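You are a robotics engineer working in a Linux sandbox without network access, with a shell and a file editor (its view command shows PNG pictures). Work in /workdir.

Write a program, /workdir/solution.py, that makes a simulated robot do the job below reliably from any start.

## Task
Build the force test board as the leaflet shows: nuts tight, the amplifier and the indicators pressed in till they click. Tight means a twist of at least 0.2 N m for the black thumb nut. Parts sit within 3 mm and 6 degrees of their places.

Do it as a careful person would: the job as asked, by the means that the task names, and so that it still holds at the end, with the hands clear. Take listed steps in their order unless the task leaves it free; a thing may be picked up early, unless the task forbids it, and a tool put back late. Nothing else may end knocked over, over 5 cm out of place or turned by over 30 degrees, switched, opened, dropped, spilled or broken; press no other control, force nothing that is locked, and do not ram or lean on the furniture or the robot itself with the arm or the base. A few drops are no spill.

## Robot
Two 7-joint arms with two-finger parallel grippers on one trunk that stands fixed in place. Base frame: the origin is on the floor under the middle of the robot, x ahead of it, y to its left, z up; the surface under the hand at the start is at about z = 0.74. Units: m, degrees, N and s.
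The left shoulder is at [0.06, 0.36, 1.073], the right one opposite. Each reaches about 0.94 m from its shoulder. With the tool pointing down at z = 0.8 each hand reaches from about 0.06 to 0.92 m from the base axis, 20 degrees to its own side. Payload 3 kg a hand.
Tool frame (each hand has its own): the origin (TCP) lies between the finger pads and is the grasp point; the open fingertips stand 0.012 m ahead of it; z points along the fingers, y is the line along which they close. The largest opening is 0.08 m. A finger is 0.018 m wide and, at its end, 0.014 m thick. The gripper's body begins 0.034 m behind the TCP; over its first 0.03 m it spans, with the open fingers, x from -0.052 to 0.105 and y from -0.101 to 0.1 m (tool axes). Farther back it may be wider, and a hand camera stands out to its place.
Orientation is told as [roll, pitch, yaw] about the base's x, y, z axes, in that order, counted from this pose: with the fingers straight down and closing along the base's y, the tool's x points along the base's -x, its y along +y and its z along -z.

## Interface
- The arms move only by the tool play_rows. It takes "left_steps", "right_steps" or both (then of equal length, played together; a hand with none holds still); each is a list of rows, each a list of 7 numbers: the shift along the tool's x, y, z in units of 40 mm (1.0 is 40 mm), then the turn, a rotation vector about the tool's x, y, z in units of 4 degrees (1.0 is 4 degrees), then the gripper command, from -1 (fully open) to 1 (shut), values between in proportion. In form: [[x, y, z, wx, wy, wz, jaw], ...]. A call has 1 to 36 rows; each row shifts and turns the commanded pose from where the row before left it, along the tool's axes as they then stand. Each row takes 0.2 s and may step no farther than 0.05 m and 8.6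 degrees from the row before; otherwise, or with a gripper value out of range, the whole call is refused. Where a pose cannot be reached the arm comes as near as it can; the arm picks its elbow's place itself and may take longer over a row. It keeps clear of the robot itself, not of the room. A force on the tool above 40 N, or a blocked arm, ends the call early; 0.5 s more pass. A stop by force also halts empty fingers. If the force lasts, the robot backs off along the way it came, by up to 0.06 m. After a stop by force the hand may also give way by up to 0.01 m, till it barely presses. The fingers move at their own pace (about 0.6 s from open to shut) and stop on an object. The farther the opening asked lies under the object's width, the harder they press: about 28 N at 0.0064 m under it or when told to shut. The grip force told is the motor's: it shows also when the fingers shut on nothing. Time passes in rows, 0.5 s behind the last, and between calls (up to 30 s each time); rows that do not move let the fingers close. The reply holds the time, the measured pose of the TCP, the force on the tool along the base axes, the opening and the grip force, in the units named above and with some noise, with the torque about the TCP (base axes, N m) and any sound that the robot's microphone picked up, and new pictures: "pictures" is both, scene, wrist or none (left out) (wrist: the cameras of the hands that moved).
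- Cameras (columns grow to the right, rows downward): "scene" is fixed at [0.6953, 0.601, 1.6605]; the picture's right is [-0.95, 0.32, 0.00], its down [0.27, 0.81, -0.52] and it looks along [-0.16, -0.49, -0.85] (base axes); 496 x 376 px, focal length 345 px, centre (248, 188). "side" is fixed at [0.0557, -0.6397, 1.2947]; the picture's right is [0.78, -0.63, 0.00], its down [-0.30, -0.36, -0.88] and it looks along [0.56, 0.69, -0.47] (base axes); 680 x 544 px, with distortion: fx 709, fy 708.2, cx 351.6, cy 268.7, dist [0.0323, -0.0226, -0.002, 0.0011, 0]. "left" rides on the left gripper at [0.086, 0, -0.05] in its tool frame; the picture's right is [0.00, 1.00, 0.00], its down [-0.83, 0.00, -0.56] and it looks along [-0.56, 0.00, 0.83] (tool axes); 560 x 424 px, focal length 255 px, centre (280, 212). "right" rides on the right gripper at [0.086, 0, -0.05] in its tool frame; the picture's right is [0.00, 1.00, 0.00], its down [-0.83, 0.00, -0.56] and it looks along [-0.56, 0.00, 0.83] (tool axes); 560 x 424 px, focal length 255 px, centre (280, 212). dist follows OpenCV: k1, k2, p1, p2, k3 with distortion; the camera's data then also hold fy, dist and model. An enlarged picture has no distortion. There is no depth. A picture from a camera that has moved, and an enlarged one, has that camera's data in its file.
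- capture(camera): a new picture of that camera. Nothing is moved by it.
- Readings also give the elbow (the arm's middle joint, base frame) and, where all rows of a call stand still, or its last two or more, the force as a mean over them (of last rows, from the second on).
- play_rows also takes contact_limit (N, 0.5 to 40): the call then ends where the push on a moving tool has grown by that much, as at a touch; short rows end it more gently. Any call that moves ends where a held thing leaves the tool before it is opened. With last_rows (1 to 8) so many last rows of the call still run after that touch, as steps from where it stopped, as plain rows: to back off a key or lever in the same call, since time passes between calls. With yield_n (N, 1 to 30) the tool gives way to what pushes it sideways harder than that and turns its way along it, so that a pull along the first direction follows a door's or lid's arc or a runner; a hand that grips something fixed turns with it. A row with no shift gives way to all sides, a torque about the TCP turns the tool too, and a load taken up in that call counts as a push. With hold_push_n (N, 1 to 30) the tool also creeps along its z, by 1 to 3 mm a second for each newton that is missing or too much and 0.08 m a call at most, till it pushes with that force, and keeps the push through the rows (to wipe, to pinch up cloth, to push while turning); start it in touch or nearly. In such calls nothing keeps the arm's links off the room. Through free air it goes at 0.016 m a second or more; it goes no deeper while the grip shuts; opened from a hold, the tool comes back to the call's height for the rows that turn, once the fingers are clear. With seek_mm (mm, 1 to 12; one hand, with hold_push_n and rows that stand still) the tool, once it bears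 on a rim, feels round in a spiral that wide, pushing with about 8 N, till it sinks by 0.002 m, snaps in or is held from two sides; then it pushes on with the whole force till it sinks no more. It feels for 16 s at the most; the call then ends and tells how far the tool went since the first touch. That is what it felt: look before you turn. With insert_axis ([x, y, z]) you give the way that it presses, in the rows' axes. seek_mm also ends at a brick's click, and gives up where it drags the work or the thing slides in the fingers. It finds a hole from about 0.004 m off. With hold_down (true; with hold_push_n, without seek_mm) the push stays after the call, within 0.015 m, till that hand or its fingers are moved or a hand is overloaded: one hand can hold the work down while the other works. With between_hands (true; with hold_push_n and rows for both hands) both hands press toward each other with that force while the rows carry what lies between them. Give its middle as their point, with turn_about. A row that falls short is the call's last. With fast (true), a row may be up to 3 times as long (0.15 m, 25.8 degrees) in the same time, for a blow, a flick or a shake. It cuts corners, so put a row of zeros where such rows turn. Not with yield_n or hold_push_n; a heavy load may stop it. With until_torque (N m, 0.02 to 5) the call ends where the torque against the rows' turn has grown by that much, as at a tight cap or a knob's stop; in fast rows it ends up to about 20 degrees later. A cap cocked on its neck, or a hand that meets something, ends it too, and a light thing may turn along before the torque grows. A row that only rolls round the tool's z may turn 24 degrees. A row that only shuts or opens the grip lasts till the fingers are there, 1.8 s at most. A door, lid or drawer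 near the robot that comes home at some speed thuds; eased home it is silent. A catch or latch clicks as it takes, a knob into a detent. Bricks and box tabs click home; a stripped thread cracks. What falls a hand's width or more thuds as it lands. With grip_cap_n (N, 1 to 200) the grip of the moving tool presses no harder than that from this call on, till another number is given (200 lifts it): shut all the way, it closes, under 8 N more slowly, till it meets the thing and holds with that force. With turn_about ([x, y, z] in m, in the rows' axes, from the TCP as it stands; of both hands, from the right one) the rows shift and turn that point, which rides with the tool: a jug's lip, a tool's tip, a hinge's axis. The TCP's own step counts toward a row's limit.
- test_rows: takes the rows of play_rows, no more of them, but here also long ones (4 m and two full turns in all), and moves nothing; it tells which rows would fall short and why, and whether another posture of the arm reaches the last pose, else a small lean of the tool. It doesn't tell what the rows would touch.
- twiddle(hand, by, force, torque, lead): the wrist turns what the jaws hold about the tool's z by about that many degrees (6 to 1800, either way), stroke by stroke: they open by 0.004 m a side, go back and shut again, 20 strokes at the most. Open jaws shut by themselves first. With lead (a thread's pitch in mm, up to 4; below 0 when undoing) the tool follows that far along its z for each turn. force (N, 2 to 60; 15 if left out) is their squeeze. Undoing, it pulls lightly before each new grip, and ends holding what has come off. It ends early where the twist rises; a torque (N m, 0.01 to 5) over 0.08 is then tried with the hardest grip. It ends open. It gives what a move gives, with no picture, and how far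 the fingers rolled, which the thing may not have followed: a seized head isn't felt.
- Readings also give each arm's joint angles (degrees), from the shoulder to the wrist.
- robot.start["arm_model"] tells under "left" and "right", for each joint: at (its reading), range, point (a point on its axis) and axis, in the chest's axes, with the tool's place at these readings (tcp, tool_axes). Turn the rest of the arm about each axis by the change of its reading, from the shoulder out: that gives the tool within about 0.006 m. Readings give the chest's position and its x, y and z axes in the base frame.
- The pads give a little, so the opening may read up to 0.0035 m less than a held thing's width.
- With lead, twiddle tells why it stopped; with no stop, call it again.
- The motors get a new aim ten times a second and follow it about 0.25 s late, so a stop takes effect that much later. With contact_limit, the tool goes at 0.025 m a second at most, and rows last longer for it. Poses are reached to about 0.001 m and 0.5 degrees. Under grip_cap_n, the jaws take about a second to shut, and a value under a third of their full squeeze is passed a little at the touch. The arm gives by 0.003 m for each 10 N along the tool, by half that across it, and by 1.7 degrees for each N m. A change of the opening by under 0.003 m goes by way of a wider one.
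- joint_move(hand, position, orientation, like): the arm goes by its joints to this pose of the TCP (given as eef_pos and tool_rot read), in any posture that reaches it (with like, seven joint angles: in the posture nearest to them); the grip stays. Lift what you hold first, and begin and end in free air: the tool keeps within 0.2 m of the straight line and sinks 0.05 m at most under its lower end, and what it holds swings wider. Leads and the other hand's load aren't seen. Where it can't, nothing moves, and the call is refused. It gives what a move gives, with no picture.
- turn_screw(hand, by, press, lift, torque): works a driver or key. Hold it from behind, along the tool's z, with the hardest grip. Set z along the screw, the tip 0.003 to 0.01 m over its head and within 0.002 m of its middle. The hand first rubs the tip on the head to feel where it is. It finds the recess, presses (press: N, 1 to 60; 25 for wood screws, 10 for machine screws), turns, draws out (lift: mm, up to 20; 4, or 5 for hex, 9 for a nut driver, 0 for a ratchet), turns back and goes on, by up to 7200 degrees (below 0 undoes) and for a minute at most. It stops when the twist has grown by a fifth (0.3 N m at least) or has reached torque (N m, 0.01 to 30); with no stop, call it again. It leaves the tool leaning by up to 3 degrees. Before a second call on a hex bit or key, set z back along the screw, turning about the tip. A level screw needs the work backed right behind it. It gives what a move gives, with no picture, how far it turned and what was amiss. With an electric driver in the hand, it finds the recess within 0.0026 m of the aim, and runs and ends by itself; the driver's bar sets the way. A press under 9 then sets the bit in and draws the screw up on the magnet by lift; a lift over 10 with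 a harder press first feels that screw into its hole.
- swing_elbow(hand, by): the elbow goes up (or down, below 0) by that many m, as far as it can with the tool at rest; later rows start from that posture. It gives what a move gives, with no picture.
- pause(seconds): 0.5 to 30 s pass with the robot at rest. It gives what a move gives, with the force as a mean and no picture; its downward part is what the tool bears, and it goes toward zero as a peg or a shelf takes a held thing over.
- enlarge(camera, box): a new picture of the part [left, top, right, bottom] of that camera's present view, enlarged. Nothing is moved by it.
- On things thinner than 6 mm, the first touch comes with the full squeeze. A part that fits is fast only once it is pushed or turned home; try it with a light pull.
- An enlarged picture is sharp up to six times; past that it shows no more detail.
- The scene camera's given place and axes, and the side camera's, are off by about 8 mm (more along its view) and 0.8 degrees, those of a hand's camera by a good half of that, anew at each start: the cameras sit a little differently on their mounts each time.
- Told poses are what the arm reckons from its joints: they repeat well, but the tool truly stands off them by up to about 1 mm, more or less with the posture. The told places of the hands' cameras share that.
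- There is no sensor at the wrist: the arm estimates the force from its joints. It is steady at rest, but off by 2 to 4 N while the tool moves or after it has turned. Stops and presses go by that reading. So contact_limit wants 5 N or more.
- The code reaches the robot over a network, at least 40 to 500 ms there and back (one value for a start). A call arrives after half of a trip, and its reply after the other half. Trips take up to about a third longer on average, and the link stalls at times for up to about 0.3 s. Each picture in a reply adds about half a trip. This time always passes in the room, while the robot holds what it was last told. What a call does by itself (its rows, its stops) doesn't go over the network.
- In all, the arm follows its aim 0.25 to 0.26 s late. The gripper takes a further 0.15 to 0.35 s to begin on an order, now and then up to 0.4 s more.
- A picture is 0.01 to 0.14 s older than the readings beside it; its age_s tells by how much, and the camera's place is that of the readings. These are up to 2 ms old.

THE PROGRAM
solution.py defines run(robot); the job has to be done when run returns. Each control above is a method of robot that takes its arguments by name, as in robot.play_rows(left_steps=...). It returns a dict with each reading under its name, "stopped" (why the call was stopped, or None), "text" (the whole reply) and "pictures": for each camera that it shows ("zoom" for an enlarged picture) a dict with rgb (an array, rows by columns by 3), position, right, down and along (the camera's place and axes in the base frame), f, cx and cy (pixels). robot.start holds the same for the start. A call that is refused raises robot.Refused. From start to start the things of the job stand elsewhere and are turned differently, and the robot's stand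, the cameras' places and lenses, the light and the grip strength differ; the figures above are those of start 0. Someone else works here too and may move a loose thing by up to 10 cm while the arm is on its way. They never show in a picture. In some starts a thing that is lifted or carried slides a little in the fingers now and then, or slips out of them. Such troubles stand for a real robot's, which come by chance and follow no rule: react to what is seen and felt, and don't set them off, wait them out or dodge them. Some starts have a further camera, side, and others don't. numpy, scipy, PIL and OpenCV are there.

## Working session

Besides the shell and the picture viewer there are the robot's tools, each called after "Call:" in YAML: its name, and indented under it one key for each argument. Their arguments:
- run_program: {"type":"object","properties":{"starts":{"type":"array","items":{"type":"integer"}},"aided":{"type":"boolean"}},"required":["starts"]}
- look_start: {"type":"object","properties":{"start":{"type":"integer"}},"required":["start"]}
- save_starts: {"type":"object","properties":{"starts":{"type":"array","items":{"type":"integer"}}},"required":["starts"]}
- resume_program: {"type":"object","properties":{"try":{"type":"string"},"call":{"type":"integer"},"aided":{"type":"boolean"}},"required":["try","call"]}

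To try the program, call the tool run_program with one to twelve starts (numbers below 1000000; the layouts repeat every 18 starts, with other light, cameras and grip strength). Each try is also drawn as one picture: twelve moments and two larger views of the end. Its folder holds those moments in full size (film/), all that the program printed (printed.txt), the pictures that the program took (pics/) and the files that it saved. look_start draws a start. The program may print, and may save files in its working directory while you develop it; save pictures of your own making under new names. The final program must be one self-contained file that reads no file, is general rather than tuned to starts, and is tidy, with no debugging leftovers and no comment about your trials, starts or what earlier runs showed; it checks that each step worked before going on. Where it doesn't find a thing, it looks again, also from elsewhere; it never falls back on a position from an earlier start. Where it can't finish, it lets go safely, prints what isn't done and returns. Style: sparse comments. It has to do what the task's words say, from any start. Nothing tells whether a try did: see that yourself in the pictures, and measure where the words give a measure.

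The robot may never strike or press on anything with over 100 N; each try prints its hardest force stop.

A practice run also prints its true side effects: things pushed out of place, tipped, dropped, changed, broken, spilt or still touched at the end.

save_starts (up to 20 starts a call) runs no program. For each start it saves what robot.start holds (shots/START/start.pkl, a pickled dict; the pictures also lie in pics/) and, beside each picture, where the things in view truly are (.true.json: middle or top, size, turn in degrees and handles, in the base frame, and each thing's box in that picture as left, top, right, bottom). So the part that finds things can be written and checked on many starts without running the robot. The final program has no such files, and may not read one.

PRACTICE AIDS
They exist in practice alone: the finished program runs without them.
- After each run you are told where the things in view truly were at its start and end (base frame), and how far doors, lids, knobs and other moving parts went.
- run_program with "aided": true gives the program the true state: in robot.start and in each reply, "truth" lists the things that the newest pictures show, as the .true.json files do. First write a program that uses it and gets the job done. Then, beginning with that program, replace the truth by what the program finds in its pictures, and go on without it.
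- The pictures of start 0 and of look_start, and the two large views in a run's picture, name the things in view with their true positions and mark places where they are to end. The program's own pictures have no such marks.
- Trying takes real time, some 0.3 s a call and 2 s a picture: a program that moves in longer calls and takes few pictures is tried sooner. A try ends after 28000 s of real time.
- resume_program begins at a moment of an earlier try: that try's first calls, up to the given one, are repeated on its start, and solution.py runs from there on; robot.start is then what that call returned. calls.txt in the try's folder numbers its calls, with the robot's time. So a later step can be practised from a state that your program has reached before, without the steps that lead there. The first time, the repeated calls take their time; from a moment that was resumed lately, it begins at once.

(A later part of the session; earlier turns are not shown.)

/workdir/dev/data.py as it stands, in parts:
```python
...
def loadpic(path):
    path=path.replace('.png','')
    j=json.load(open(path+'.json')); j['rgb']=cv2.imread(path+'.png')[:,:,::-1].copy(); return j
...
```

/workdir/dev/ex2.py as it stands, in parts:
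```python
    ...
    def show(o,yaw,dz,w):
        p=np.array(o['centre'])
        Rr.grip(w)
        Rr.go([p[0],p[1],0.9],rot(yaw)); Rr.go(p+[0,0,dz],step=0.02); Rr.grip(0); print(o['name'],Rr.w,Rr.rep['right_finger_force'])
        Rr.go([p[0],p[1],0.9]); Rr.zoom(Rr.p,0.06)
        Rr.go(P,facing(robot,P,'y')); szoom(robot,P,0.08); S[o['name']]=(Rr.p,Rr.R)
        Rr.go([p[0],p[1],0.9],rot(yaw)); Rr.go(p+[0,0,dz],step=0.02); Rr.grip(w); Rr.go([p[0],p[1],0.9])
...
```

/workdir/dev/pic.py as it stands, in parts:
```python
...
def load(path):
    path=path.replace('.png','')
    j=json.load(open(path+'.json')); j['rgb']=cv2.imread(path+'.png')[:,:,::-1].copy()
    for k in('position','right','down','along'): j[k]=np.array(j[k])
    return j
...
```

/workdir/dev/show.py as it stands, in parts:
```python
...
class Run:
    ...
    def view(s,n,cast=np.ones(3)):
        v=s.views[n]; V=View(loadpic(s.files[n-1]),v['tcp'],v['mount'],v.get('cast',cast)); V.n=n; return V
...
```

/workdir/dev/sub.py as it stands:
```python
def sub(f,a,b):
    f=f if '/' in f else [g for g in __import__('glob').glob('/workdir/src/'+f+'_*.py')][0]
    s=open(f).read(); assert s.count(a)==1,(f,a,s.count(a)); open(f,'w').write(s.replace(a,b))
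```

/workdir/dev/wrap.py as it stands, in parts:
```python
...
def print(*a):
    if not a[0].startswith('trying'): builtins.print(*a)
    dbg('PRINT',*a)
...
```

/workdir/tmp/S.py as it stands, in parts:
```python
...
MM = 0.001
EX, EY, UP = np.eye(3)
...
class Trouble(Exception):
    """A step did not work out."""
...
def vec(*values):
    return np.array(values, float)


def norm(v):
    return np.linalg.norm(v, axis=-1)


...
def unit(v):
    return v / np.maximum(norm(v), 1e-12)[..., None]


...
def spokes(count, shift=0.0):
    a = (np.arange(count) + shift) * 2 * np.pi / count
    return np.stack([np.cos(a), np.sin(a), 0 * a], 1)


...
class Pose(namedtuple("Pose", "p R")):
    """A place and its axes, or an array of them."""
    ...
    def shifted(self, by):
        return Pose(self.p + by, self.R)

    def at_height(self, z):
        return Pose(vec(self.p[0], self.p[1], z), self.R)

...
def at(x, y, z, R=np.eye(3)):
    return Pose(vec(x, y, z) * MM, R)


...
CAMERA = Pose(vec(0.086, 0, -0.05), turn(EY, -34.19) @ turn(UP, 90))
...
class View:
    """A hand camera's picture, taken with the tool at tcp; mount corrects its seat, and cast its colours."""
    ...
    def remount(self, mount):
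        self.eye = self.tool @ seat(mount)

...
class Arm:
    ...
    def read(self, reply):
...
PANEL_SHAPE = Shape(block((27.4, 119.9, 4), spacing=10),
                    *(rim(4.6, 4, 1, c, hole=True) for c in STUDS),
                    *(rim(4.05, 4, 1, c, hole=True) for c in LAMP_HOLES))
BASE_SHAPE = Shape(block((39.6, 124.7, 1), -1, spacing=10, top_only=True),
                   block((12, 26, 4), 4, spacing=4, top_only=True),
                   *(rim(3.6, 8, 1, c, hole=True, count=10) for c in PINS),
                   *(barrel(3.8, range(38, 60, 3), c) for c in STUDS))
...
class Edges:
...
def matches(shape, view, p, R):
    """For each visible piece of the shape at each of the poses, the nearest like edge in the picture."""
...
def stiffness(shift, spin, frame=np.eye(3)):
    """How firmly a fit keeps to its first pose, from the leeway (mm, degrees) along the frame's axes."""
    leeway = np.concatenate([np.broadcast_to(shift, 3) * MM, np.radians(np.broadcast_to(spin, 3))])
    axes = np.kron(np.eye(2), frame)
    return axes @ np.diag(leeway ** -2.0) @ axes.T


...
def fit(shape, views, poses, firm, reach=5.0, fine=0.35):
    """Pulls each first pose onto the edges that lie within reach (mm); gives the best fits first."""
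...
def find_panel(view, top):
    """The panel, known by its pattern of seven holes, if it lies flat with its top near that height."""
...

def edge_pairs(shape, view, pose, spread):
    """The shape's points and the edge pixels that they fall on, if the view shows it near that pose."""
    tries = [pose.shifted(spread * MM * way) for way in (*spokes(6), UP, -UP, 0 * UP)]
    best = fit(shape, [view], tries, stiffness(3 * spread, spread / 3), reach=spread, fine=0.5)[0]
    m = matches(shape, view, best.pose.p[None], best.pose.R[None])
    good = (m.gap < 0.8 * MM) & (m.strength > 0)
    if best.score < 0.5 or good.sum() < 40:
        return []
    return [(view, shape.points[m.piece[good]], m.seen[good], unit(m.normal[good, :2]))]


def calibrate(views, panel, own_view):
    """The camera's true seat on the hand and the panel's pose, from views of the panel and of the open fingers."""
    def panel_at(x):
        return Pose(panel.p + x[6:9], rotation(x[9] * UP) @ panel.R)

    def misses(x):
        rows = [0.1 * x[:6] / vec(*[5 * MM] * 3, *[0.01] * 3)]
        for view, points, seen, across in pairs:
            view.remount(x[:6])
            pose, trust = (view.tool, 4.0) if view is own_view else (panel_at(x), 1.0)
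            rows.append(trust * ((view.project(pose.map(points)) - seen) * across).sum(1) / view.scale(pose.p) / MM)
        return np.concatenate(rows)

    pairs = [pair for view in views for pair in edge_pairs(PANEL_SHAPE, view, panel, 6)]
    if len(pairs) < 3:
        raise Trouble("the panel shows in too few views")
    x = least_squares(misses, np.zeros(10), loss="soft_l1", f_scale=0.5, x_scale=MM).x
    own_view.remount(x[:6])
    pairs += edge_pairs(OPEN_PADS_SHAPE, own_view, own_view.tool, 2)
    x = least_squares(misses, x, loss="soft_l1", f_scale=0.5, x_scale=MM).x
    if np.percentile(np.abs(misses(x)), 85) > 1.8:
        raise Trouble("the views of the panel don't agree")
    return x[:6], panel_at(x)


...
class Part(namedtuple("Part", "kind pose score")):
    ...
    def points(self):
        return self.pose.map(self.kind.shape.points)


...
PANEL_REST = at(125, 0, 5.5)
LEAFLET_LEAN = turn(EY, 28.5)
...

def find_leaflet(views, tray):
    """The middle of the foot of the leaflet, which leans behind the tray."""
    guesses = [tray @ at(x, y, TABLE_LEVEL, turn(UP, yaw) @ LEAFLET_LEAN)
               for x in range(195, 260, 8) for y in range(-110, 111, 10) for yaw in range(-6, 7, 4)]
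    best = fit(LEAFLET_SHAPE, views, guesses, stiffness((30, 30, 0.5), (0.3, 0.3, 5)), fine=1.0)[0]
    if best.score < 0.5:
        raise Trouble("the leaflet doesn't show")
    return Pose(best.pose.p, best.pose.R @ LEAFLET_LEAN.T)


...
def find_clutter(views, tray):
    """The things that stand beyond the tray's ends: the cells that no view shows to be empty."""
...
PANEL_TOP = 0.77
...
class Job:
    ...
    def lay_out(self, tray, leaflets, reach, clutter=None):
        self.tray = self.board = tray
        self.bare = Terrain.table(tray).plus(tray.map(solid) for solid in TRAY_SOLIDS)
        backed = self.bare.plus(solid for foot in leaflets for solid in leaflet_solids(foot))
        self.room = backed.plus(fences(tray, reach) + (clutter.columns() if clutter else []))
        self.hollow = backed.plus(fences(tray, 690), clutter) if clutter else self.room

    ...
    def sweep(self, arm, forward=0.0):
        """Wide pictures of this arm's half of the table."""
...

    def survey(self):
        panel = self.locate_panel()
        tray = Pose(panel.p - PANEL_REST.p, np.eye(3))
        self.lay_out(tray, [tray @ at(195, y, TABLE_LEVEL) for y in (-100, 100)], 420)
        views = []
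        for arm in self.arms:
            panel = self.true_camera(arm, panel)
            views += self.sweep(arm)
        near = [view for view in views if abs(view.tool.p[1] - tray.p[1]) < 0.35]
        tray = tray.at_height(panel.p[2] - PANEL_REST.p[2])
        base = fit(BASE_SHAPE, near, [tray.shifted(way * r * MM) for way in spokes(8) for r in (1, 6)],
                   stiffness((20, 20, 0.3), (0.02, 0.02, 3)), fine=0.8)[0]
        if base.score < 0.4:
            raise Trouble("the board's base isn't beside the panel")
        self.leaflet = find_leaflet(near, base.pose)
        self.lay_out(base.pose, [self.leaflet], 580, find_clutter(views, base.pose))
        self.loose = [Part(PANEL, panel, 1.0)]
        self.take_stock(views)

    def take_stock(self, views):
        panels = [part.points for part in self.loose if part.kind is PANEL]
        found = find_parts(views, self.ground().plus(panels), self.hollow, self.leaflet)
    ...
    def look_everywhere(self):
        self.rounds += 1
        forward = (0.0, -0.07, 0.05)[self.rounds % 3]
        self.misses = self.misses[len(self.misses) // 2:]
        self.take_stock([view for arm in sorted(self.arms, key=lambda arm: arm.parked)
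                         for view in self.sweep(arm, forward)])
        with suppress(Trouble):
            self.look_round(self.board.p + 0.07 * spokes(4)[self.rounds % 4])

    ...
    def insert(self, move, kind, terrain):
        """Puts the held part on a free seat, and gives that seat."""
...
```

View /workdir/tmp/m.png

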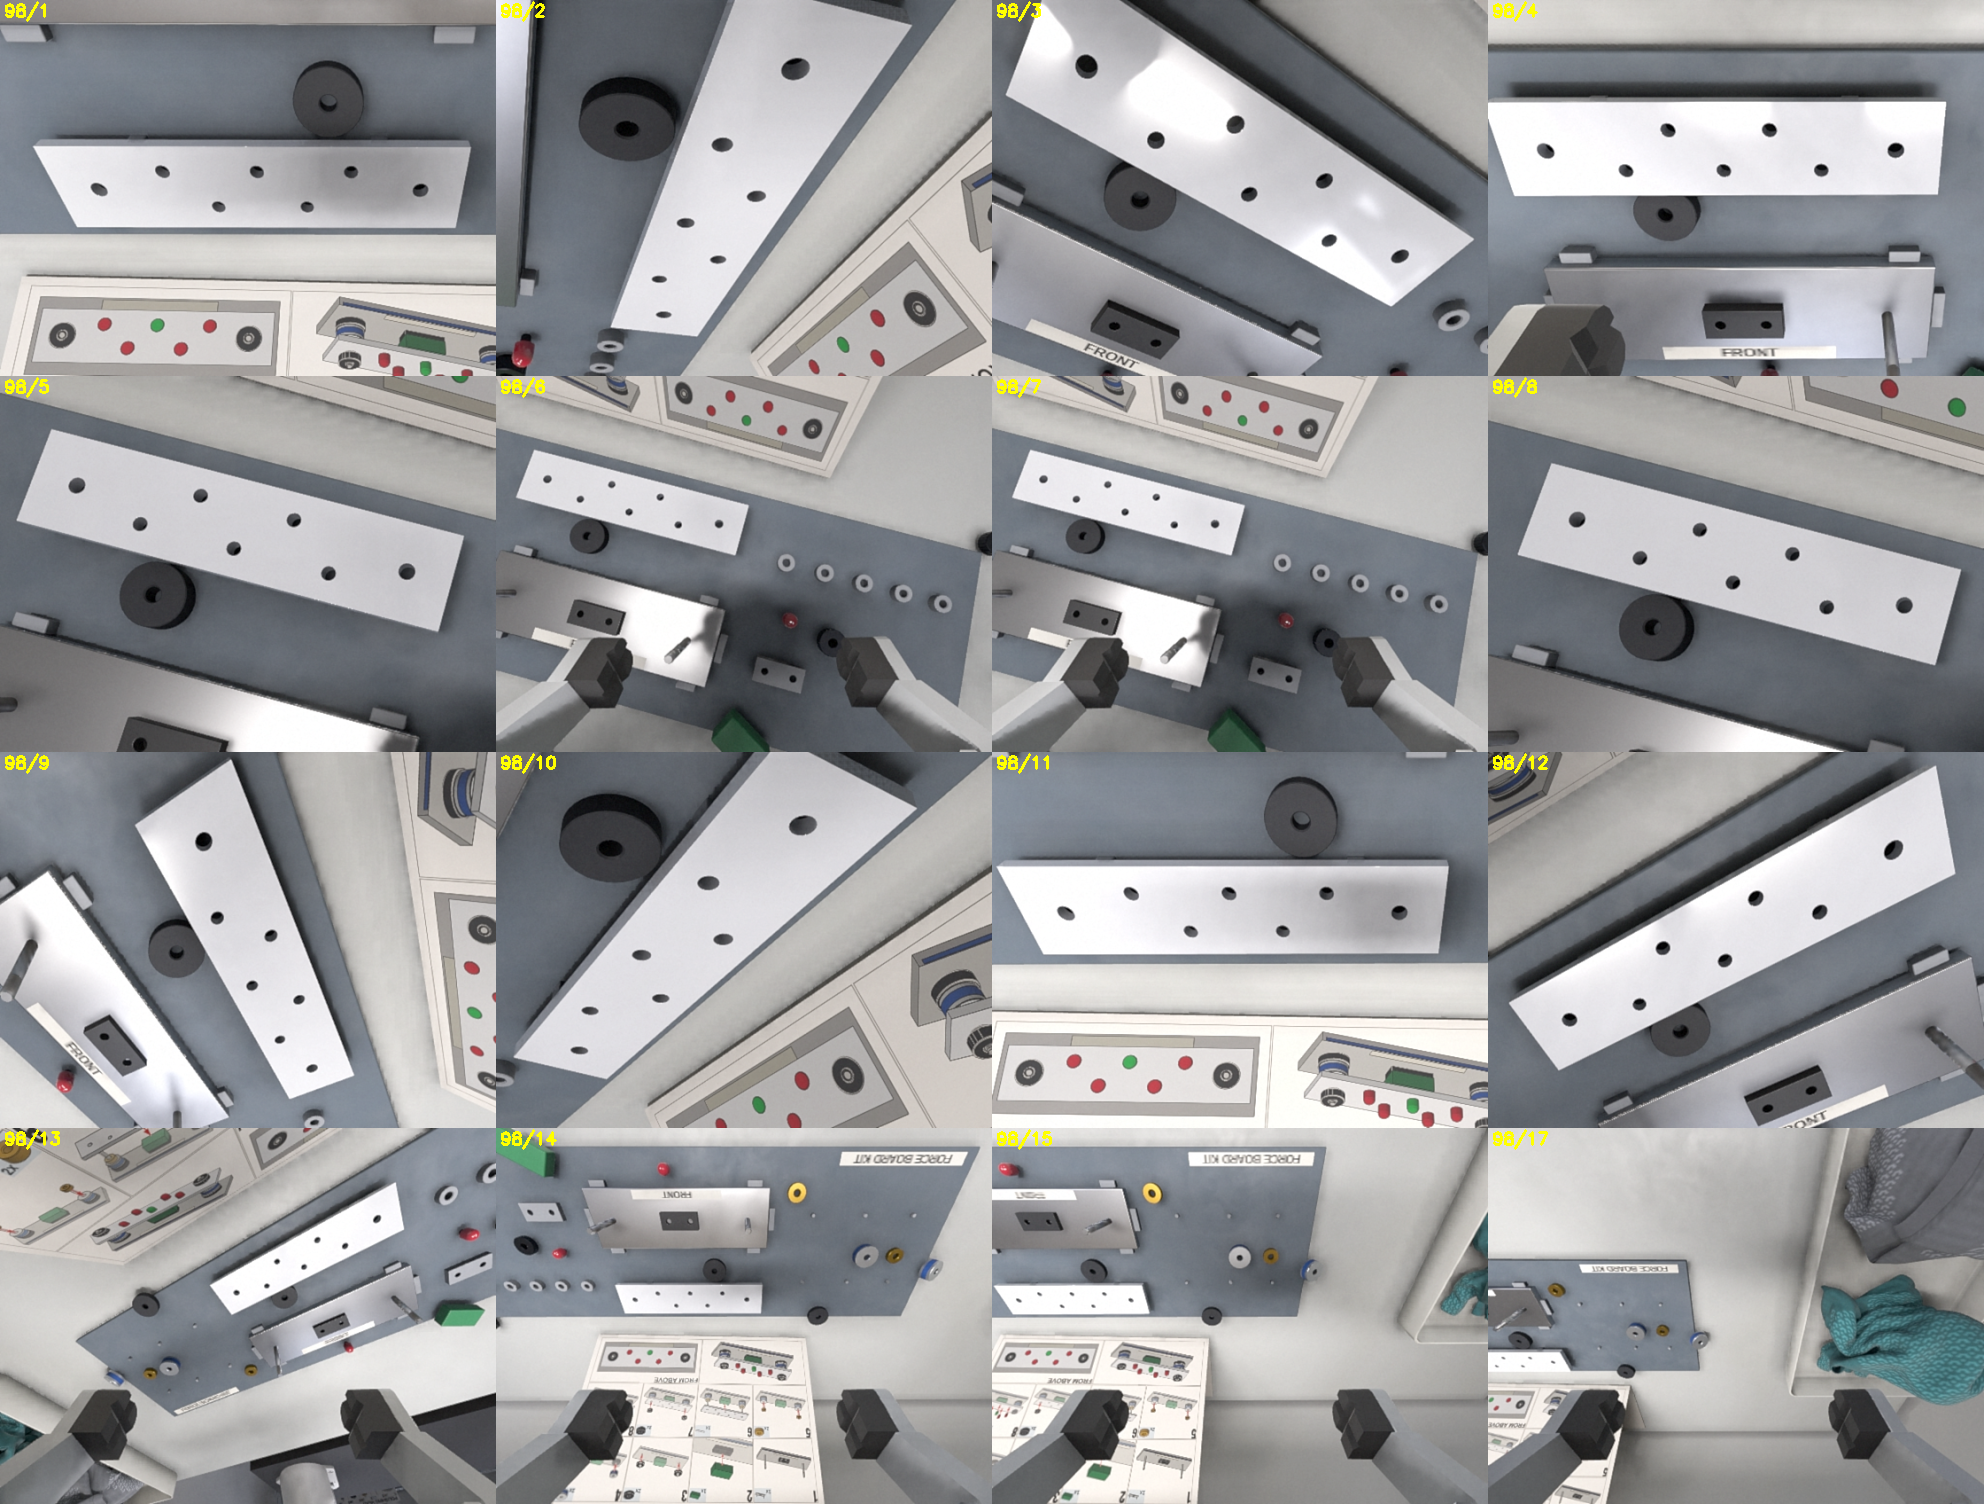

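```bash
cd /workdir && cat > tmp/b1.py <<'EOF'
import sys,types,time,re; sys.path.insert(0,'/workdir/dev')
from show import *
def sweep_ns(R):
    txt=open(R.dir+'/log.txt').read(); m=re.search(r'stock (\[.*?\])',txt)
    return json.loads(m.group(1)) if m else [14,15,16,17,18,19,26,27,28,29,30,31]
for name in sys.argv[1:]:
    R=Run(name); vs=[R.view(n) for n in sweep_ns(R)]
    txt=open(R.dir+'/log.txt').read()
    pp=np.array(re.findall(r'cal right .*?\(\[(.*?)\]',txt)[0].split(),float)*MM
    st=pickle.load(open('/workdir/shots/%d/start.pkl'%(R.start%18),'rb'))
    tray=Pose(pp-PANEL_REST.p,np.eye(3))
    near=[v for v in vs if abs(v.tool.p[1]-tray.p[1])<.35]
    r=fit(BASE_SHAPE,near,[tray.shifted(way*r*MM) for way in spokes(8) for r in (1,6)],stiffness((20,20,.3),(.02,.02,3)),fine=.8)[0]
    print(name,np.round(r.pose.p*1e3,1),'%.2f'%r.score,[ '%d:%.2f'%(v.n,fit(BASE_SHAPE,[v],[r.pose],stiffness(.01,.01),fine=.8,reach=.8)[0].score) for v in near])
    # first guess
    for s in 'left','right':
        import json as J
        p=loadpic(R.dir+'/pics/000_%s.png'%s)
        v=View(p,st[s+'_eef_pos'],np.zeros(6),np.ones(3)); q=find_panel(v,PANEL_TOP); print('   first',s,q and np.round((q.p-pp)*1e3,1))
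EOF
python3 tmp/b1.py 031_start98 029_start98 031_start116 031_start104 031_start110
```

```text
031_start98 [591.  105.3 760.9] 0.66 ['14:0.59', '15:0.68', '18:0.69', '19:0.68', '26:0.69', '27:0.57', '30:0.63', '31:0.66']
   first left None
   first right [-62.5  58.3  -1.4]
029_start98 [590.6 105.7 760.6] 0.65 ['14:0.63', '15:0.78', '18:0.69', '19:0.67', '26:0.58', '27:0.60', '30:0.62', '31:0.60']
   first left None
   first right [-62.5  58.3  -1.4]
031_start116 [590.3 105.3 760.8] 0.72 ['7:0.70', '8:0.77', '11:0.72', '12:0.72', '19:0.68', '20:0.75', '23:0.67', '24:0.68']
   first left None
   first right None
031_start104 [639.4 103.8 760.5] 0.63 ['7:0.64', '8:0.72', '11:0.66', '12:0.54', '19:0.60', '20:0.51', '23:0.57', '24:0.69']
   first left None
   first right None
031_start110 [ 640.3 -144.7  761.2] 0.68 ['7:0.76', '8:0.70', '11:0.64', '12:0.69', '19:0.72', '20:0.55', '23:0.59', '24:0.64']
   first left None
   first right None
```

```bash
cd /workdir && cat runs/031_start98/pics/000_left.json; echo; head -c 600 runs/031_start98/pics/004_zoom.json; cat > tmp/b2.py <<'EOF'
import sys,types,time,re; sys.path.insert(0,'/workdir/dev')
from show import *
for d in sorted(glob.glob('/workdir/runs/0[23][0-9]_start*')):
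    if not os.path.exists(d+'/log.txt'): continue
    txt=open(d+'/log.txt').read(); m=re.findall(r'cal right .*?\(\[(.*?)\]',txt)
    if not m: continue
    pp=np.array(m[0].split(),float)*MM; out=[]
    for s in 'left','right':
        p=loadpic(d+'/pics/000_%s.png'%s)
        v=View(p,np.zeros(3),np.zeros(6),np.ones(3)); tcp=np.array(p['position'])-v.tool.R@CAMERA.p
        v=View(p,tcp,np.zeros(6),np.ones(3)); q=find_panel(v,PANEL_TOP); out.append(q and np.round((q.p-pp)*1e3,1))
    print(d[-14:],*out)
EOF
python3 tmp/b2.py
```

```text
{"position": [0.444, 0.3066, 1.1437], "right": [-0.0007, 1.0, 0.0005], "down": [0.827, 0.0003, 0.5622], "along": [0.5622, 0.0008, -0.827], "f": 255.2, "cx": 280.0, "cy": 212.0, "age_s": 0.029}
{"position": [0.5574, 0.1605, 1.0036], "right": [0.0005, 1.0, -0.0022], "down": [0.7181, 0.0012, 0.696], "along": [0.696, -0.0019, -0.7181], "f": 500.7, "cx": 405.8, "cy": 317.3, "age_s": 0.022}ns/021_start73 [ 6.9 -0.8  3.3] [ 2.8  1.2 -2.1]
ns/021_start74 [5.6 2.  7.5] None
ns/021_start75 [ 6.9  3.2 -3.1] [-0.1  3.8  2.9]
ns/021_start76 [-0.8 -1.1  4.7] [-1.1 -4.1  0. ]
ns/021_start77 [-6.8 -6.9 -3.7] [  3.4   0.8 -12.4]
ns/021_start78 None None
ns/021_start79 None None
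ns/021_start80 [-6.4  4.   2.4] [ 2.7 -2.6  7.3]
ns/021_start85 None [-0.4  0.5  2.5]
ns/021_start86 [-0.3  3.1  0. ] [ 4.9 -2.1 -8.3]
ns/021_start87 [  2.7  -3.9 -10. ] [ 3.4 -4.7 -5.7]
ns/021_start88 [-4.   0.8  3. ] None
ns/024_start81 [ 5.8 -0.  -9.6] [ 4.6  6.6 -1.4]
ns/024_start82 None None
ns/024_start83 [3.2 3.5 3.3] [ 2.6  3.6 -2.2]
ns/024_start84 [ 3.6  1.6 -3.1] [-0.4  2.7 -1.3]
ns/024_start89 [ 3.8 -2.3 -0.5] None
ns/024_start90 [-8.2 -0.6  1.1] [-0.4 -0.4 -2.4]
ns/024_start91 None [  7.4   1.6 -16.2]
ns/024_start92 [ 2.9 -1.5  0.2] [ 0.3 -2.7  2.3]
ns/024_start93 [-9.1  0.3  6.9] None
ns/024_start94 [-5.7 -0.5 -4.1] [-3.4  0.3  0.1]
ns/024_start95 [ 5.2  1.8 -5.1] [-1.2  0.6  0.4]
ns/024_start96 [-1.   1.3  3.6] None
ns/025_start73 [ 7.  -0.8  3.1] [ 2.9  1.2 -2.3]
ns/025_start74 [5.7 2.  7.7] None
ns/025_start75 [ 6.9  3.2 -3.1] [-0.1  3.8  2.9]
ns/025_start76 [-0.7 -1.   4.5] [-1.  -4.  -0.2]
ns/025_start77 [-6.6 -6.8 -3.9] [  3.6   0.9 -12.6]
ns/025_start79 None None
ns/025_start81 [ 5.9  0.2 -9.8] [ 4.7  6.8 -1.6]
ns/025_start83 [3.2 3.3 3.5] [ 2.7  3.5 -2. ]
ns/025_start85 None [-0.5  0.6  2.5]
ns/025_start86 [-0.3  3.2  0. ] [ 4.9 -2.  -8.3]
ns/025_start87 [  2.8  -3.9 -10.1] [ 3.5 -4.7 -5.8]
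ns/025_start88 [-4.1  0.8  3.1] None
s/029_start100 [-2.8  3.1  0.6] [-2.5 -6.4 -4.1]
s/029_start101 [ 1.1 -1.7  7.6] [-2.5  3.4 -1.5]
s/029_start102 [ 6.   4.5 -2.4] None
s/029_start103 [-4.2  1.9 12.8] [0.1 0.6 1.3]
s/029_start104 None [-8.9  2.6  5.7]
s/029_start105 [ 2.4  2.3 -1.4] None
s/029_start106 [-0.7  0.4  7.9] [-9.5 -2.1 -6.2]
s/029_start107 [ 0.6 -2.  -5.3] [ 2.4 -5.7  4. ]
s/029_start108 [-1.9 -3.8  0.5] [ 8.6  4.  -3.5]
ns/029_start97 None [-0.3  5.7 -2.4]
ns/029_start98 [-15.7  -3.6  12.7] [ 5.2 -1.9 -2.7]
ns/029_start99 [ 3.9  4.9 -0.1] [11.   2.1 -8.9]
s/031_start104 None [-9.   2.7  6. ]
s/031_start106 [-0.7  0.5  8. ] [-9.5 -2.  -6.1]
s/031_start109 None [ 3.7  0.5 -9.2]
s/031_start110 [1.8 1.  5.9] None
s/031_start111 [-3.8 -0.4 -0.6] [-2.4  1.3 -1.2]
s/031_start112 None [-8.3  2.5  5.6]
s/031_start113 None [0.2 0.8 2.9]
s/031_start114 [ 0.7  1.7 -8.2] [-6.6  0.9 -0.1]
s/031_start115 [ 4.7 -0.2  3.5] [-1.  -3.4  6.8]
s/031_start116 [-6.1  2.6  2.6] None
ns/031_start73 [ 7.1 -0.9  3.1] [ 3.   1.1 -2.3]
ns/031_start98 [-15.7  -3.6  12.7] [ 5.2 -1.9 -2.7]
```

```bash
cd /workdir && awk '$1>600 && $1<690' runs/031_start115/log.txt | cut -c1-260; echo; awk '$1>925 && $1<975' runs/031_start104/log.txt | cut -c1-260; grep -h "passed its limit" runs/02[1-9]*/log.txt runs/03*/log.txt | cut -c1-120
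```

```text
 617.0  screwed True  left [-3.3, 18.5, 14.6, 128.9, -8.2, 33.3, 32.4]
 618.3  board pic[82] s0.84 d[-0.5 0.2 0.1] 0.0deg [-0.1 0.2 0.0] -0.38
 618.3  gauge thumb nut 1 pic[82] s0.64 d[-0.4 -0.4 -0.2] 0.2deg h -0.2
 638.0    > l [591.0 250.0 819.9] F [-1.6, 2.9, -0.7] w27.2 stopped in row 10 (left hand): the force on the tool passed its limit at 40 N (the readings are from after the stop); the commanded pose is now the measured one
 640.7  screwed False  left [-40.3, 29.0, 51.2, 127.0, -36.5, 39.9, -129.9]
 646.1  board pic[83] s0.86 d[0.3 0.6 0.2] 0.0deg [0.1 0.8 0.2] -0.44
 646.1  gauge thumb nut 1 pic[83] s0.63 d[-0.4 -0.2 -0.4] 0.1deg h -0.4
 675.5  screwed True  left [-8.6, 19.0, 19.6, 128.9, -11.3, 33.5, 34.5]
 676.9  board pic[84] s0.83 d[-0.5 1.0 -0.0] 0.1deg [-0.4 1.8 0.2] -0.37
 676.9  gauge thumb nut 1 pic[84] s0.60 d[-0.2 -0.1 -1.0] 0.1deg h -1.0
 676.9 DONE thumb nut 1 
 681.0 INSPECT green indicator ([189.8 -147.0 -13.3] t90 h-129 y43) s0.77 -> amplifier ([192.7 -143.8 -11.4] t37 h-178 y-180) s0.00 green indicator ([190.0 -147.1 -13.3] t90 h-126 y-125) s0.73 [85, 86] 
 681.0  plan left w21 pitch72 at [5.0 0.3 10.0] tilt18 yaw-0 ROUGH to ([-160.1 -149.9 -13.3] t90 h-126 y-125) strain 0.4 crowd 0.0

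 926.3  board pic[111] s0.80 d[-0.4 -0.1 -0.1] 0.0deg [-1.4 -1.7 -0.6] -0.19
 926.3  gauge green indicator 0 pic[111] s0.73 d[-0.1 -0.2 -0.1] 0.0deg h -0.1
 926.3 DONE green indicator 0 
 932.5 INSPECT red indicator ([191.0 -345.5 -11.5] t18 h162 y-18) s0.72 -> red indicator ([190.0 -343.6 -9.2] t0 h168 y-26) s0.82 [112, 113] 
 932.5  plan right w14 pitch-10 at [4.2 -0.0 8.7] tilt10 yaw4  to None strain 0.3 crowd 0.0
 947.2  pick pic[114] s0.76 d[-1.2 0.7 0.0] 0.0deg w12.7 g42 
 951.1  hand pic115 s0.68 moved [0.1 -0.0 0.7] 0.1deg
 951.1  board pic[115] s0.79 d[0.3 -0.0 -0.1] 0.1deg [-1.4 -1.7 -0.5] -0.13
 951.1  lined [652.5 75.2 818.1] tilt10 yaw-0 lift 2.5 i 2
 957.5    > r [652.5 75.9 818.3] F [0.5, -0.3, 2.6] w12.7 heard: snap
 958.9    > r [652.8 75.8 818.9] F [0.9, 0.6, 1.9] w12.7 heard: pop
 958.9  let go [652.8 75.8 818.9] w12.7 click True
 960.4    > r [653.3 76.0 818.4] F [0.2, 1.1, 0.8] w21.9 heard: snap
 963.8  board pic[116] s0.67 d[0.2 -2.0 0.0] 0.1deg [-1.2 -1.7 -0.5] -0.07
 963.8  gauge red indicator 2 pic[116] s0.64 d[-0.2 -0.0 0.6] 0.1deg h 0.6
 963.8 DONE red indicator 2 
 969.5 INSPECT red indicator ([160.1 -368.9 -1.3] t18 h147 y-33) s0.70 -> red indicator ([156.9 -369.4 0.8] t0 h161 y25) s0.89 [117, 118] 
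 969.5  plan right w14 pitch0 at [-0.0 -0.0 7.2] tilt0 yaw10  to None strain 0.2 crowd 0.0
 831.4    > r [577.4 51.1 817.2] F [-0.9, 0.0, 0.5] w22.6 heard: pop | stopped in row 1 (right hand): the force on the t
 710.1    > l [590.2 298.7 819.0] F [2.1, -4.5, -2.6] w26.2 stopped in row 8 (left hand): the force on the tool passed i
 235.9    > l [591.6 200.7 788.4] F [-3.6, 0.9, 3.1] w36.3 the left tool went since the first touch: [-0.0012, 0.0002, 0
 858.1    > r [578.4 -48.8 817.0] F [-0.9, 0.5, -0.9] w22.2 stopped in row 1 (right hand): the force on the tool passed 
 226.1    > l [590.1 10.7 788.9] F [-1.1, 0.7, -0.5] w36.6 the left tool went since the first touch: [-0.0011, 0.0005, 0
 169.2    > l [593.0 299.3 788.5] F [-1.4, 2.3, 0.3] w36.2 stopped in row 4 (left hand): the force on the tool passed it
 660.1    > l [590.6 298.8 819.8] F [-3.9, -5.2, 7.7] w40.3 stopped in row 10 (left hand): the force on the tool passed 
 638.0    > l [591.0 250.0 819.9] F [-1.6, 2.9, -0.7] w27.2 stopped in row 10 (left hand): the force on the tool passed 
```

```bash
cd /workdir && cp -r src src_031 && cat > tmp/ed11.py <<'EOF'
import sys; sys.path.insert(0,'dev')
from sub import sub
sub('e','''def find_leaflet(views, tray):
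    """The middle of the foot of the leaflet, which leans behind the tray."""''','''def find_base(views, near, spread):
    """The board's base if it shows within spread (mm) of that pose, else None."""
    guesses = [near @ at(x, y, 0) for x, y in itertools.product(range(-spread, spread + 1, 6), repeat=2)]
    best = fit(BASE_SHAPE, views, guesses, stiffness((20, 20, 0.3), (0.02, 0.02, 3)), fine=0.8)[0]
    return best.pose if best.score > 0.4 else None


def find_leaflet(views, tray):
    """The middle of the foot of the leaflet, which leans behind the tray; None if it doesn't show."""''')
sub('e','''    if best.score < 0.5:
        raise Trouble("the leaflet doesn't show")
    return Pose(best.pose.p, best.pose.R @ LEAFLET_LEAN.T)''','''    return Pose(best.pose.p, best.pose.R @ LEAFLET_LEAN.T) if best.score > 0.5 else None''')
sub('g','''        near = [view for view in views if abs(view.tool.p[1] - tray.p[1]) < 0.35]
        tray = tray.at_height(panel.p[2] - PANEL_REST.p[2])
        base = fit(BASE_SHAPE, near, [tray.shifted(way * r * MM) for way in spokes(8) for r in (1, 6)],
                   stiffness((20, 20, 0.3), (0.02, 0.02, 3)), fine=0.8)[0]
        if base.score < 0.4:
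            raise Trouble("the board's base isn't beside the panel")
        self.leaflet = find_leaflet(near, base.pose)
        self.lay_out(base.pose, [self.leaflet], 580, find_clutter(views, base.pose))
''','''        tray = tray.at_height(panel.p[2] - PANEL_REST.p[2])
        while True:
            near = [view for view in views if abs(view.tool.p[1] - tray.p[1]) < 0.35]
            base = find_base(near, tray, 24) or find_base(near, tray, 108)
            self.leaflet = base and find_leaflet(near, base)
            if self.leaflet:
                break
            if self.rounds > 1:
                raise Trouble("the board's base or the leaflet doesn't show")
            views += self.sweep_again()
        self.lay_out(base, [self.leaflet], 580, find_clutter(views, base))
''')
sub('g','''    def survey(self):''','''    def sweep_again(self):
        """Wide pictures of the whole table, from other places than the time before."""
        self.rounds += 1
        forward = (0.0, -0.07, 0.05)[self.rounds % 3]
        return [view for arm in sorted(self.arms, key=lambda arm: arm.parked) for view in self.sweep(arm, forward)]

    def survey(self):''')
sub('g','''        self.rounds += 1
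        forward = (0.0, -0.07, 0.05)[self.rounds % 3]
        self.misses = self.misses[len(self.misses) // 2:]
        self.take_stock([view for arm in sorted(self.arms, key=lambda arm: arm.parked)
                         for view in self.sweep(arm, forward)])
''','''        self.misses = self.misses[len(self.misses) // 2:]
        self.take_stock(self.sweep_again())
''')
EOF
python3 tmp/ed11.py; cat > tmp/b3.py <<'EOF'
import sys,types,time,re; sys.path.insert(0,'/workdir/dev')
from show import *
import S as SS
from multiprocessing import Pool
def one(d):
    if not os.path.exists(d+'/D.pkl') or not os.path.exists(d+'/log.txt'): return None
    R=Run(os.path.basename(d)); txt=open(d+'/log.txt').read(); m=re.search(r'stock (\[.*?\])',txt)
    ns=json.loads(m.group(1)) if m else [14,15,16,17,18,19,26,27,28,29,30,31]
    pp=np.array(re.findall(r'cal right .*?\(\[(.*?)\]',txt)[0].split(),float)*MM
    vs=[R.view(n) for n in ns]; tray=Pose(pp-PANEL_REST.p,np.eye(3)); near=[v for v in vs if abs(v.tool.p[1]-tray.p[1])<.35]
    sc=[]; f0=SS.fit
    def f(*a,**k):
        r=f0(*a,**k); sc.append(r[0].score); return r
    SS.fit=f
    rng=np.random.default_rng(R.start); t=time.time()
    a=find_base(near,tray.shifted(vec(*rng.uniform(-20,20,2),0)*MM),24); t1=time.time()
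    far=tray.shifted(vec(*(spokes(360)[rng.integers(360)][:2]*rng.uniform(40,100)),0)*MM)
    b=find_base(near,far,24); c=find_base(near,far,108); t2=time.time()
    l=find_leaflet(near,a); SS.fit=f0
    return '%s %s far %s %s scores %s t %.1f %.1f'%(d[-12:],np.round((a.p-tray.p)*1e3,1),b and np.round((b.p-tray.p)*1e3),c and np.round((c.p-a.p)*1e3,1),np.round(sc,2),t1-t,t2-t1)
with Pool(2) as P:
    for r in P.imap(one,sorted(glob.glob('/workdir/runs/029_start*')+glob.glob('/workdir/runs/031_start*'))):
        if r: print(r,flush=True)
EOF
python3 tmp/b3.py
```

```text
029_start100 [ 0.7 -0.2  0.9] far None [ 0. -0. -0.] scores [0.66 0.18 0.66 0.76] t 0.6 10.8
029_start101 [0.7 0.2 0.4] far None [-0.  0.  0.] scores [0.71 0.2  0.71 0.82] t 0.6 10.9
029_start102 [-0.  -0.   0.5] far None [ 0.  0. -0.] scores [0.73 0.3  0.74 0.86] t 0.6 11.0
029_start103 [-1.1  0.3  1. ] far None [ 0.1  0.  -0.1] scores [0.66 0.19 0.66 0.87] t 0.6 11.1
029_start104 [-0.2 -0.5 -0.5] far None [ 0.   0.1 -0. ] scores [0.64 0.33 0.64 0.77] t 0.6 10.3
029_start105 [-0.   0.3  0.4] far None [ 0.  0. -0.] scores [0.67 0.24 0.67 0.78] t 0.6 10.3
029_start106 [ 0.5  0.8 -0.1] far None [-0. -0.  0.] scores [0.69 0.3  0.69 0.78] t 0.7 12.2
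029_start107 [0.3 0.3 0.4] far None [-0.  0.  0.] scores [0.72 0.13 0.72 0.81] t 0.6 12.8
029_start108 [0.8 0.2 0.3] far None [-0. -0.  0.] scores [0.66 0.13 0.66 0.76] t 0.7 10.4
/029_start97 [0.  0.5 0.3] far None [ 0. -0. -0.] scores [0.68 0.21 0.68 0.8 ] t 0.8 9.8
/029_start98 [-0.6  1.3  0.2] far None [ 0. -0. -0.] scores [0.65 0.22 0.65 0.79] t 0.6 8.6
/029_start99 [ 0.1 -0.1  0.7] far None [ 0.  0. -0.] scores [0.73 0.12 0.73 0.82] t 0.7 9.2
031_start104 [-0.5  0.  -0.2] far None [ 0.  -0.1 -0. ] scores [0.63 0.34 0.63 0.77] t 0.6 10.7
031_start106 [ 0.4  0.9 -0.2] far None [-0.   0.1  0. ] scores [0.68 0.29 0.68 0.78] t 0.8 10.7
031_start109 [-0.1 -0.4  0.9] far None [-0.  0.  0.] scores [0.7  0.21 0.7  0.82] t 0.6 11.1
031_start110 [ 0.2 -0.2  0.5] far None [ 0. -0.  0.] scores [0.68 0.25 0.68 0.79] t 1.0 12.5
031_start111 [ 0.8 -0.9  0.3] far None [-0.   0.1 -0. ] scores [0.66 0.25 0.66 0.78] t 0.9 11.4
031_start112 [-0.5  0.6  0.4] far [-1. -8.  0.] [-0. -0.  0.] scores [0.67 0.44 0.67 0.8 ] t 0.7 11.0
031_start113 [ 0.4 -0.3  0.5] far None [-0.  0.  0.] scores [0.76 0.28 0.76 0.85] t 0.7 10.5
031_start114 [0.4 0.5 0.3] far None [ 0.  0. -0.] scores [0.67 0.19 0.67 0.75] t 0.9 12.4
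031_start115 [1.7 0.1 0.3] far None [ 0.  0. -0.] scores [0.73 0.24 0.73 0.88] t 0.8 6.5
031_start116 [ 0.3 -0.1  0.5] far None [ 0. -0. -0.] scores [0.72 0.22 0.72 0.8 ] t 1.2 10.9
/031_start73 [ 0.2 -0.3  0.7] far None [ 0. -0. -0.] scores [0.75 0.2  0.75 0.88] t 0.7 10.2
/031_start98 [-0.2  0.8  0.5] far None [ 0. -0. -0.] scores [0.66 0.22 0.66 0.81] t 1.6 10.6
```

```bash
cd /workdir && python3 - <<'EOF'
import sys; sys.path.insert(0,'dev')
from sub import sub
sub('e','return best.pose if best.score > 0.4 else None\n\n\ndef find_leaflet','return best.pose if best.score > 0.5 else None\n\n\ndef find_leaflet')
EOF
cat > tmp/b4.py <<'EOF'
import sys,types,time,re; sys.path.insert(0,'/workdir/dev')
from show import *
import S as SS
from multiprocessing import Pool
def ep2(shape, view, pose, spread):
    tries = [pose.shifted(spread * MM * vec(*way)) for way in itertools.product((-2, -1, 0, 1, 2), repeat=3)] if spread>3 else [pose.shifted(spread * MM * way) for way in (*spokes(6), UP, -UP, 0 * UP)]
    best = fit(shape, [view], tries, stiffness(3 * spread, spread / 3), reach=spread, fine=0.5)[0]
    m = matches(shape, view, best.pose.p[None], best.pose.R[None])
    good = (m.gap < 0.8 * MM) & (m.strength > 0)
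    if best.score < 0.5 or good.sum() < 40:
        return []
    return [(view, shape.points[m.piece[good]], m.seen[good], unit(m.normal[good, :2]))]
ep1=SS.edge_pairs
def one(d):
    if not os.path.exists(d+'/D.pkl') or not os.path.exists(d+'/log.txt'): return None
    R=Run(os.path.basename(d)); txt=open(d+'/log.txt').read()
    pp=np.array(re.findall(r'cal left .*?\(\[(.*?)\]',txt)[0].split(),float)*MM
    ref=np.array(re.findall(r'cal left \[(.*?)\]',txt)[0].split(),float)
    rng=np.random.default_rng(R.start); out=[]
    for k in range(3):
        off=unit(rng.normal(size=3))*20*MM if R.start!=98 or k else vec(-15.7,-3.6,12.7)*MM
        row=[]
        for ep in ep1,ep2:
            SS.edge_pairs=ep; vs=[R.view(n) for n in range(1,7)]; t=time.time()
            try: mount,p=calibrate(vs[:5],Pose(pp+off,np.eye(3)),vs[5]); row.append('%.1f/%.1f'%(norm(mount[:3]*1e3-ref),norm(p.p-pp)*1e3))
            except Trouble as e: row.append('FAIL')
        out.append(' '.join(row))
    return d[-12:]+'  '+' | '.join(out)+' t%.1f'%(time.time()-t)
with Pool(2) as P:
    for r in P.imap(one,sorted(glob.glob('/workdir/runs/029_start*')+glob.glob('/workdir/runs/031_start*'))):
        if r: print(r,flush=True)
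EOF
python3 tmp/b4.py
```

```text
029_start100  FAIL 0.1/0.0 | FAIL 0.0/0.0 | FAIL 0.1/0.0 t1.5
029_start101  FAIL 0.0/0.0 | FAIL 0.0/0.0 | FAIL 0.0/0.0 t1.4
029_start102  0.2/0.5 0.1/0.1 | FAIL 0.0/0.1 | FAIL 0.0/0.1 t1.1
029_start103  FAIL 0.1/0.1 | FAIL 0.1/0.1 | FAIL 0.1/0.1 t1.0
029_start104  FAIL 0.0/0.0 | 0.3/0.4 0.0/0.0 | FAIL FAIL t0.7
029_start105  FAIL 0.0/0.0 | 0.1/0.2 0.0/0.0 | 0.1/0.2 0.0/0.0 t0.9
029_start106  FAIL 0.1/0.1 | FAIL 0.0/0.1 | FAIL 0.2/0.2 t0.9
029_start107  FAIL 0.0/0.0 | FAIL 0.0/0.0 | FAIL 0.1/0.0 t1.1
029_start108  FAIL 0.2/0.2 | FAIL 0.1/0.0 | FAIL 0.1/0.0 t1.0
/029_start97  FAIL 0.1/0.0 | FAIL 0.1/0.0 | FAIL 0.1/0.0 t1.5
/029_start98  FAIL 0.2/0.6 | FAIL 0.1/0.6 | 0.3/0.5 0.3/0.7 t1.0
/029_start99  FAIL 0.1/0.3 | FAIL 0.0/0.0 | 0.3/0.6 0.0/0.0 t0.8
031_start104  FAIL 0.0/0.1 | 0.2/0.4 0.0/0.1 | FAIL FAIL t0.8
031_start106  FAIL 0.1/0.0 | FAIL 0.1/0.0 | FAIL 0.2/0.1 t0.9
031_start109  FAIL 0.1/0.1 | FAIL 0.1/0.1 | FAIL 0.1/0.1 t1.0
031_start110  FAIL 0.1/0.1 | FAIL 0.1/0.1 | FAIL 0.1/0.1 t1.0
031_start111  FAIL 0.0/0.1 | FAIL 0.0/0.1 | FAIL 0.0/0.1 t0.7
031_start112  FAIL 0.1/0.0 | 0.1/0.2 0.1/0.0 | FAIL 0.1/0.0 t0.8
031_start113  FAIL 0.1/0.1 | FAIL 0.1/0.0 | FAIL 0.1/0.1 t0.7
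031_start114  FAIL 0.1/0.0 | FAIL 0.1/0.0 | FAIL 0.1/0.0 t1.2
031_start115  FAIL 0.0/0.1 | FAIL 0.3/0.2 | FAIL 0.0/0.1 t0.9
031_start116  FAIL 0.0/0.0 | FAIL 0.1/0.1 | FAIL 0.0/0.0 t0.9
/031_start73  FAIL 0.3/0.1 | FAIL 0.1/0.0 | FAIL 0.1/0.0 t0.9
/031_start98  FAIL 0.2/0.4 | FAIL 0.4/0.5 | 0.1/0.4 0.1/0.4 t0.7
```

```bash
cd /workdir && python3 - <<'EOF'
import sys; sys.path.insert(0,'dev')
from sub import sub
sub('c','''def edge_pairs(shape, view, pose, spread):
    """The shape's points and the edge pixels that they fall on, if the view shows it near that pose."""
    tries = [pose.shifted(spread * MM * way) for way in (*spokes(6), UP, -UP, 0 * UP)]
''','''def edge_pairs(shape, view, pose, spread, steps):
    """The shape's points and the edge pixels that they fall on, if the view shows it near that pose."""
    tries = [pose.shifted(spread * MM * vec(*way)) for way in itertools.product(range(-steps, steps + 1), repeat=3)]
''')
sub('c','edge_pairs(PANEL_SHAPE, view, panel, 6)','edge_pairs(PANEL_SHAPE, view, panel, 6, 2)')
sub('c','own_view, own_view.tool, 2)','own_view, own_view.tool, 2, 1)')
EOF
cat > tmp/b5.py <<'EOF'
import sys,types,time,re; sys.path.insert(0,'/workdir/dev')
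from show import *
from multiprocessing import Pool
def one(d):
    if not os.path.exists(d+'/D.pkl') or not os.path.exists(d+'/log.txt'): return None
    R=Run(os.path.basename(d)); txt=open(d+'/log.txt').read(); out=[]
    if R.start==98: return None
    rng=np.random.default_rng(R.start)
    for side in 'left','right':
        pp=np.array(re.findall(r'cal %s .*?\(\[(.*?)\]'%side,txt)[0].split(),float)*MM
        ref=np.array(re.findall(r'cal %s \[(.*?)\]'%side,txt)[0].split(),float)
        ns=[n for n,v in R.views.items() if v['side']==side][:6]
        vs=[R.view(n) for n in ns]
        for v in vs: v.remount(np.zeros(6))
        try: mount,p=calibrate(vs[:5],Pose(pp+rng.normal(size=3)*6*MM,np.eye(3)),vs[5]); out.append('%s/%.1f'%(np.round(mount[:3]*1e3-ref,1),norm(p.p-pp)*1e3))
        except Trouble as e: out.append('FAIL '+str(e))
    return d[-12:]+'  '+' | '.join(out)
with Pool(2) as P:
    for r in P.imap(one,sorted(glob.glob('/workdir/runs/024_start*')+glob.glob('/workdir/runs/029_start*')+glob.glob('/workdir/runs/031_start*'))):
        if r: print(r,flush=True)
EOF
python3 tmp/b5.py
```

```text
/024_start81  [ 0. -0. -0.]/0.0 | [0. 0. 0.]/0.0
/024_start82  [0.3 0.2 0. ]/0.2 | [ 0.3  0.1 -0.3]/0.3
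/024_start83  [-0. -0.  0.]/0.0 | [0. 0. 0.]/0.1
/024_start84  [ 0. -0.  0.]/0.1 | [ 0. -0. -0.]/0.1
/024_start89  [-0. -0. -0.]/0.0 | [-0.  0. -0.]/0.1
/024_start90  [-0.  0. -0.]/0.1 | [ 0. -0. -0.]/0.0
/024_start91  [-0.5 -0.   0. ]/0.1 | [ 0. -0. -0.]/0.0
/024_start92  [-0.  0.  0.]/0.0 | [-0. -0. -0.]/0.0
/024_start93  [ 0.   0.  -0.1]/0.1 | [ 0. -0.  0.]/0.1
/024_start94  [0. 0. 0.]/0.1 | [ 0. -0. -0.]/0.0
/024_start95  [-0. -0. -0.]/0.0 | [0. 0. 0.]/0.1
/024_start96  [0. 0. 0.]/0.0 | [-0. -0. -0.]/0.0
029_start100  [-0.1  0.   0. ]/0.0 | [-0.  0.  0.]/0.0
029_start101  [0. 0. 0.]/0.0 | [-0. -0.  0.]/0.1
029_start102  [ 0. -0.  0.]/0.1 | [-0. -0. -0.]/0.1
029_start103  [ 0. -0.  0.]/0.1 | [-0. -0. -0.]/0.0
029_start104  [0. 0. 0.]/0.0 | [0.1 0.1 0.1]/0.1
029_start105  [-0. -0. -0.]/0.0 | [ 0.  0. -0.]/0.0
029_start106  [ 0. -0. -0.]/0.1 | [ 0.  0. -0.]/0.0
029_start107  [-0. -0. -0.]/0.0 | [-0. -0. -0.]/0.1
029_start108  [ 0.  -0.1 -0.1]/0.1 | [-0. -0. -0.]/0.0
/029_start97  [ 0. -0. -0.]/0.0 | [-0.  0.  0.]/0.0
/029_start99  [ 0. -0.  0.]/0.0 | [0. 0. 0.]/0.1
031_start104  [-0. -0. -0.]/0.1 | [-0. -0.  0.]/0.0
031_start106  [ 0.  0. -0.]/0.0 | [ 0. -0. -0.]/0.1
031_start109  [ 0. -0.  0.]/0.1 | [-0. -0. -0.]/0.0
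031_start110  [ 0.  0. -0.]/0.1 | [ 0.  0. -0.]/0.0
031_start111  [ 0. -0. -0.]/0.1 | [ 0.  0. -0.]/0.0
031_start112  [ 0. -0.  0.]/0.0 | [0. 0. 0.]/0.0
031_start113  [ 0.  0. -0.]/0.0 | [-0.  0. -0.]/0.1
031_start114  [ 0.  0. -0.]/0.0 | [ 0.  0. -0.]/0.1
031_start115  [-0. -0.  0.]/0.1 | [-0.  0. -0.]/0.0
031_start116  [ 0.  0. -0.]/0.0 | [0. 0. 0.]/0.1
/031_start73  [-0.   0.1  0.1]/0.0 | [-0.  0.  0.]/0.1
```

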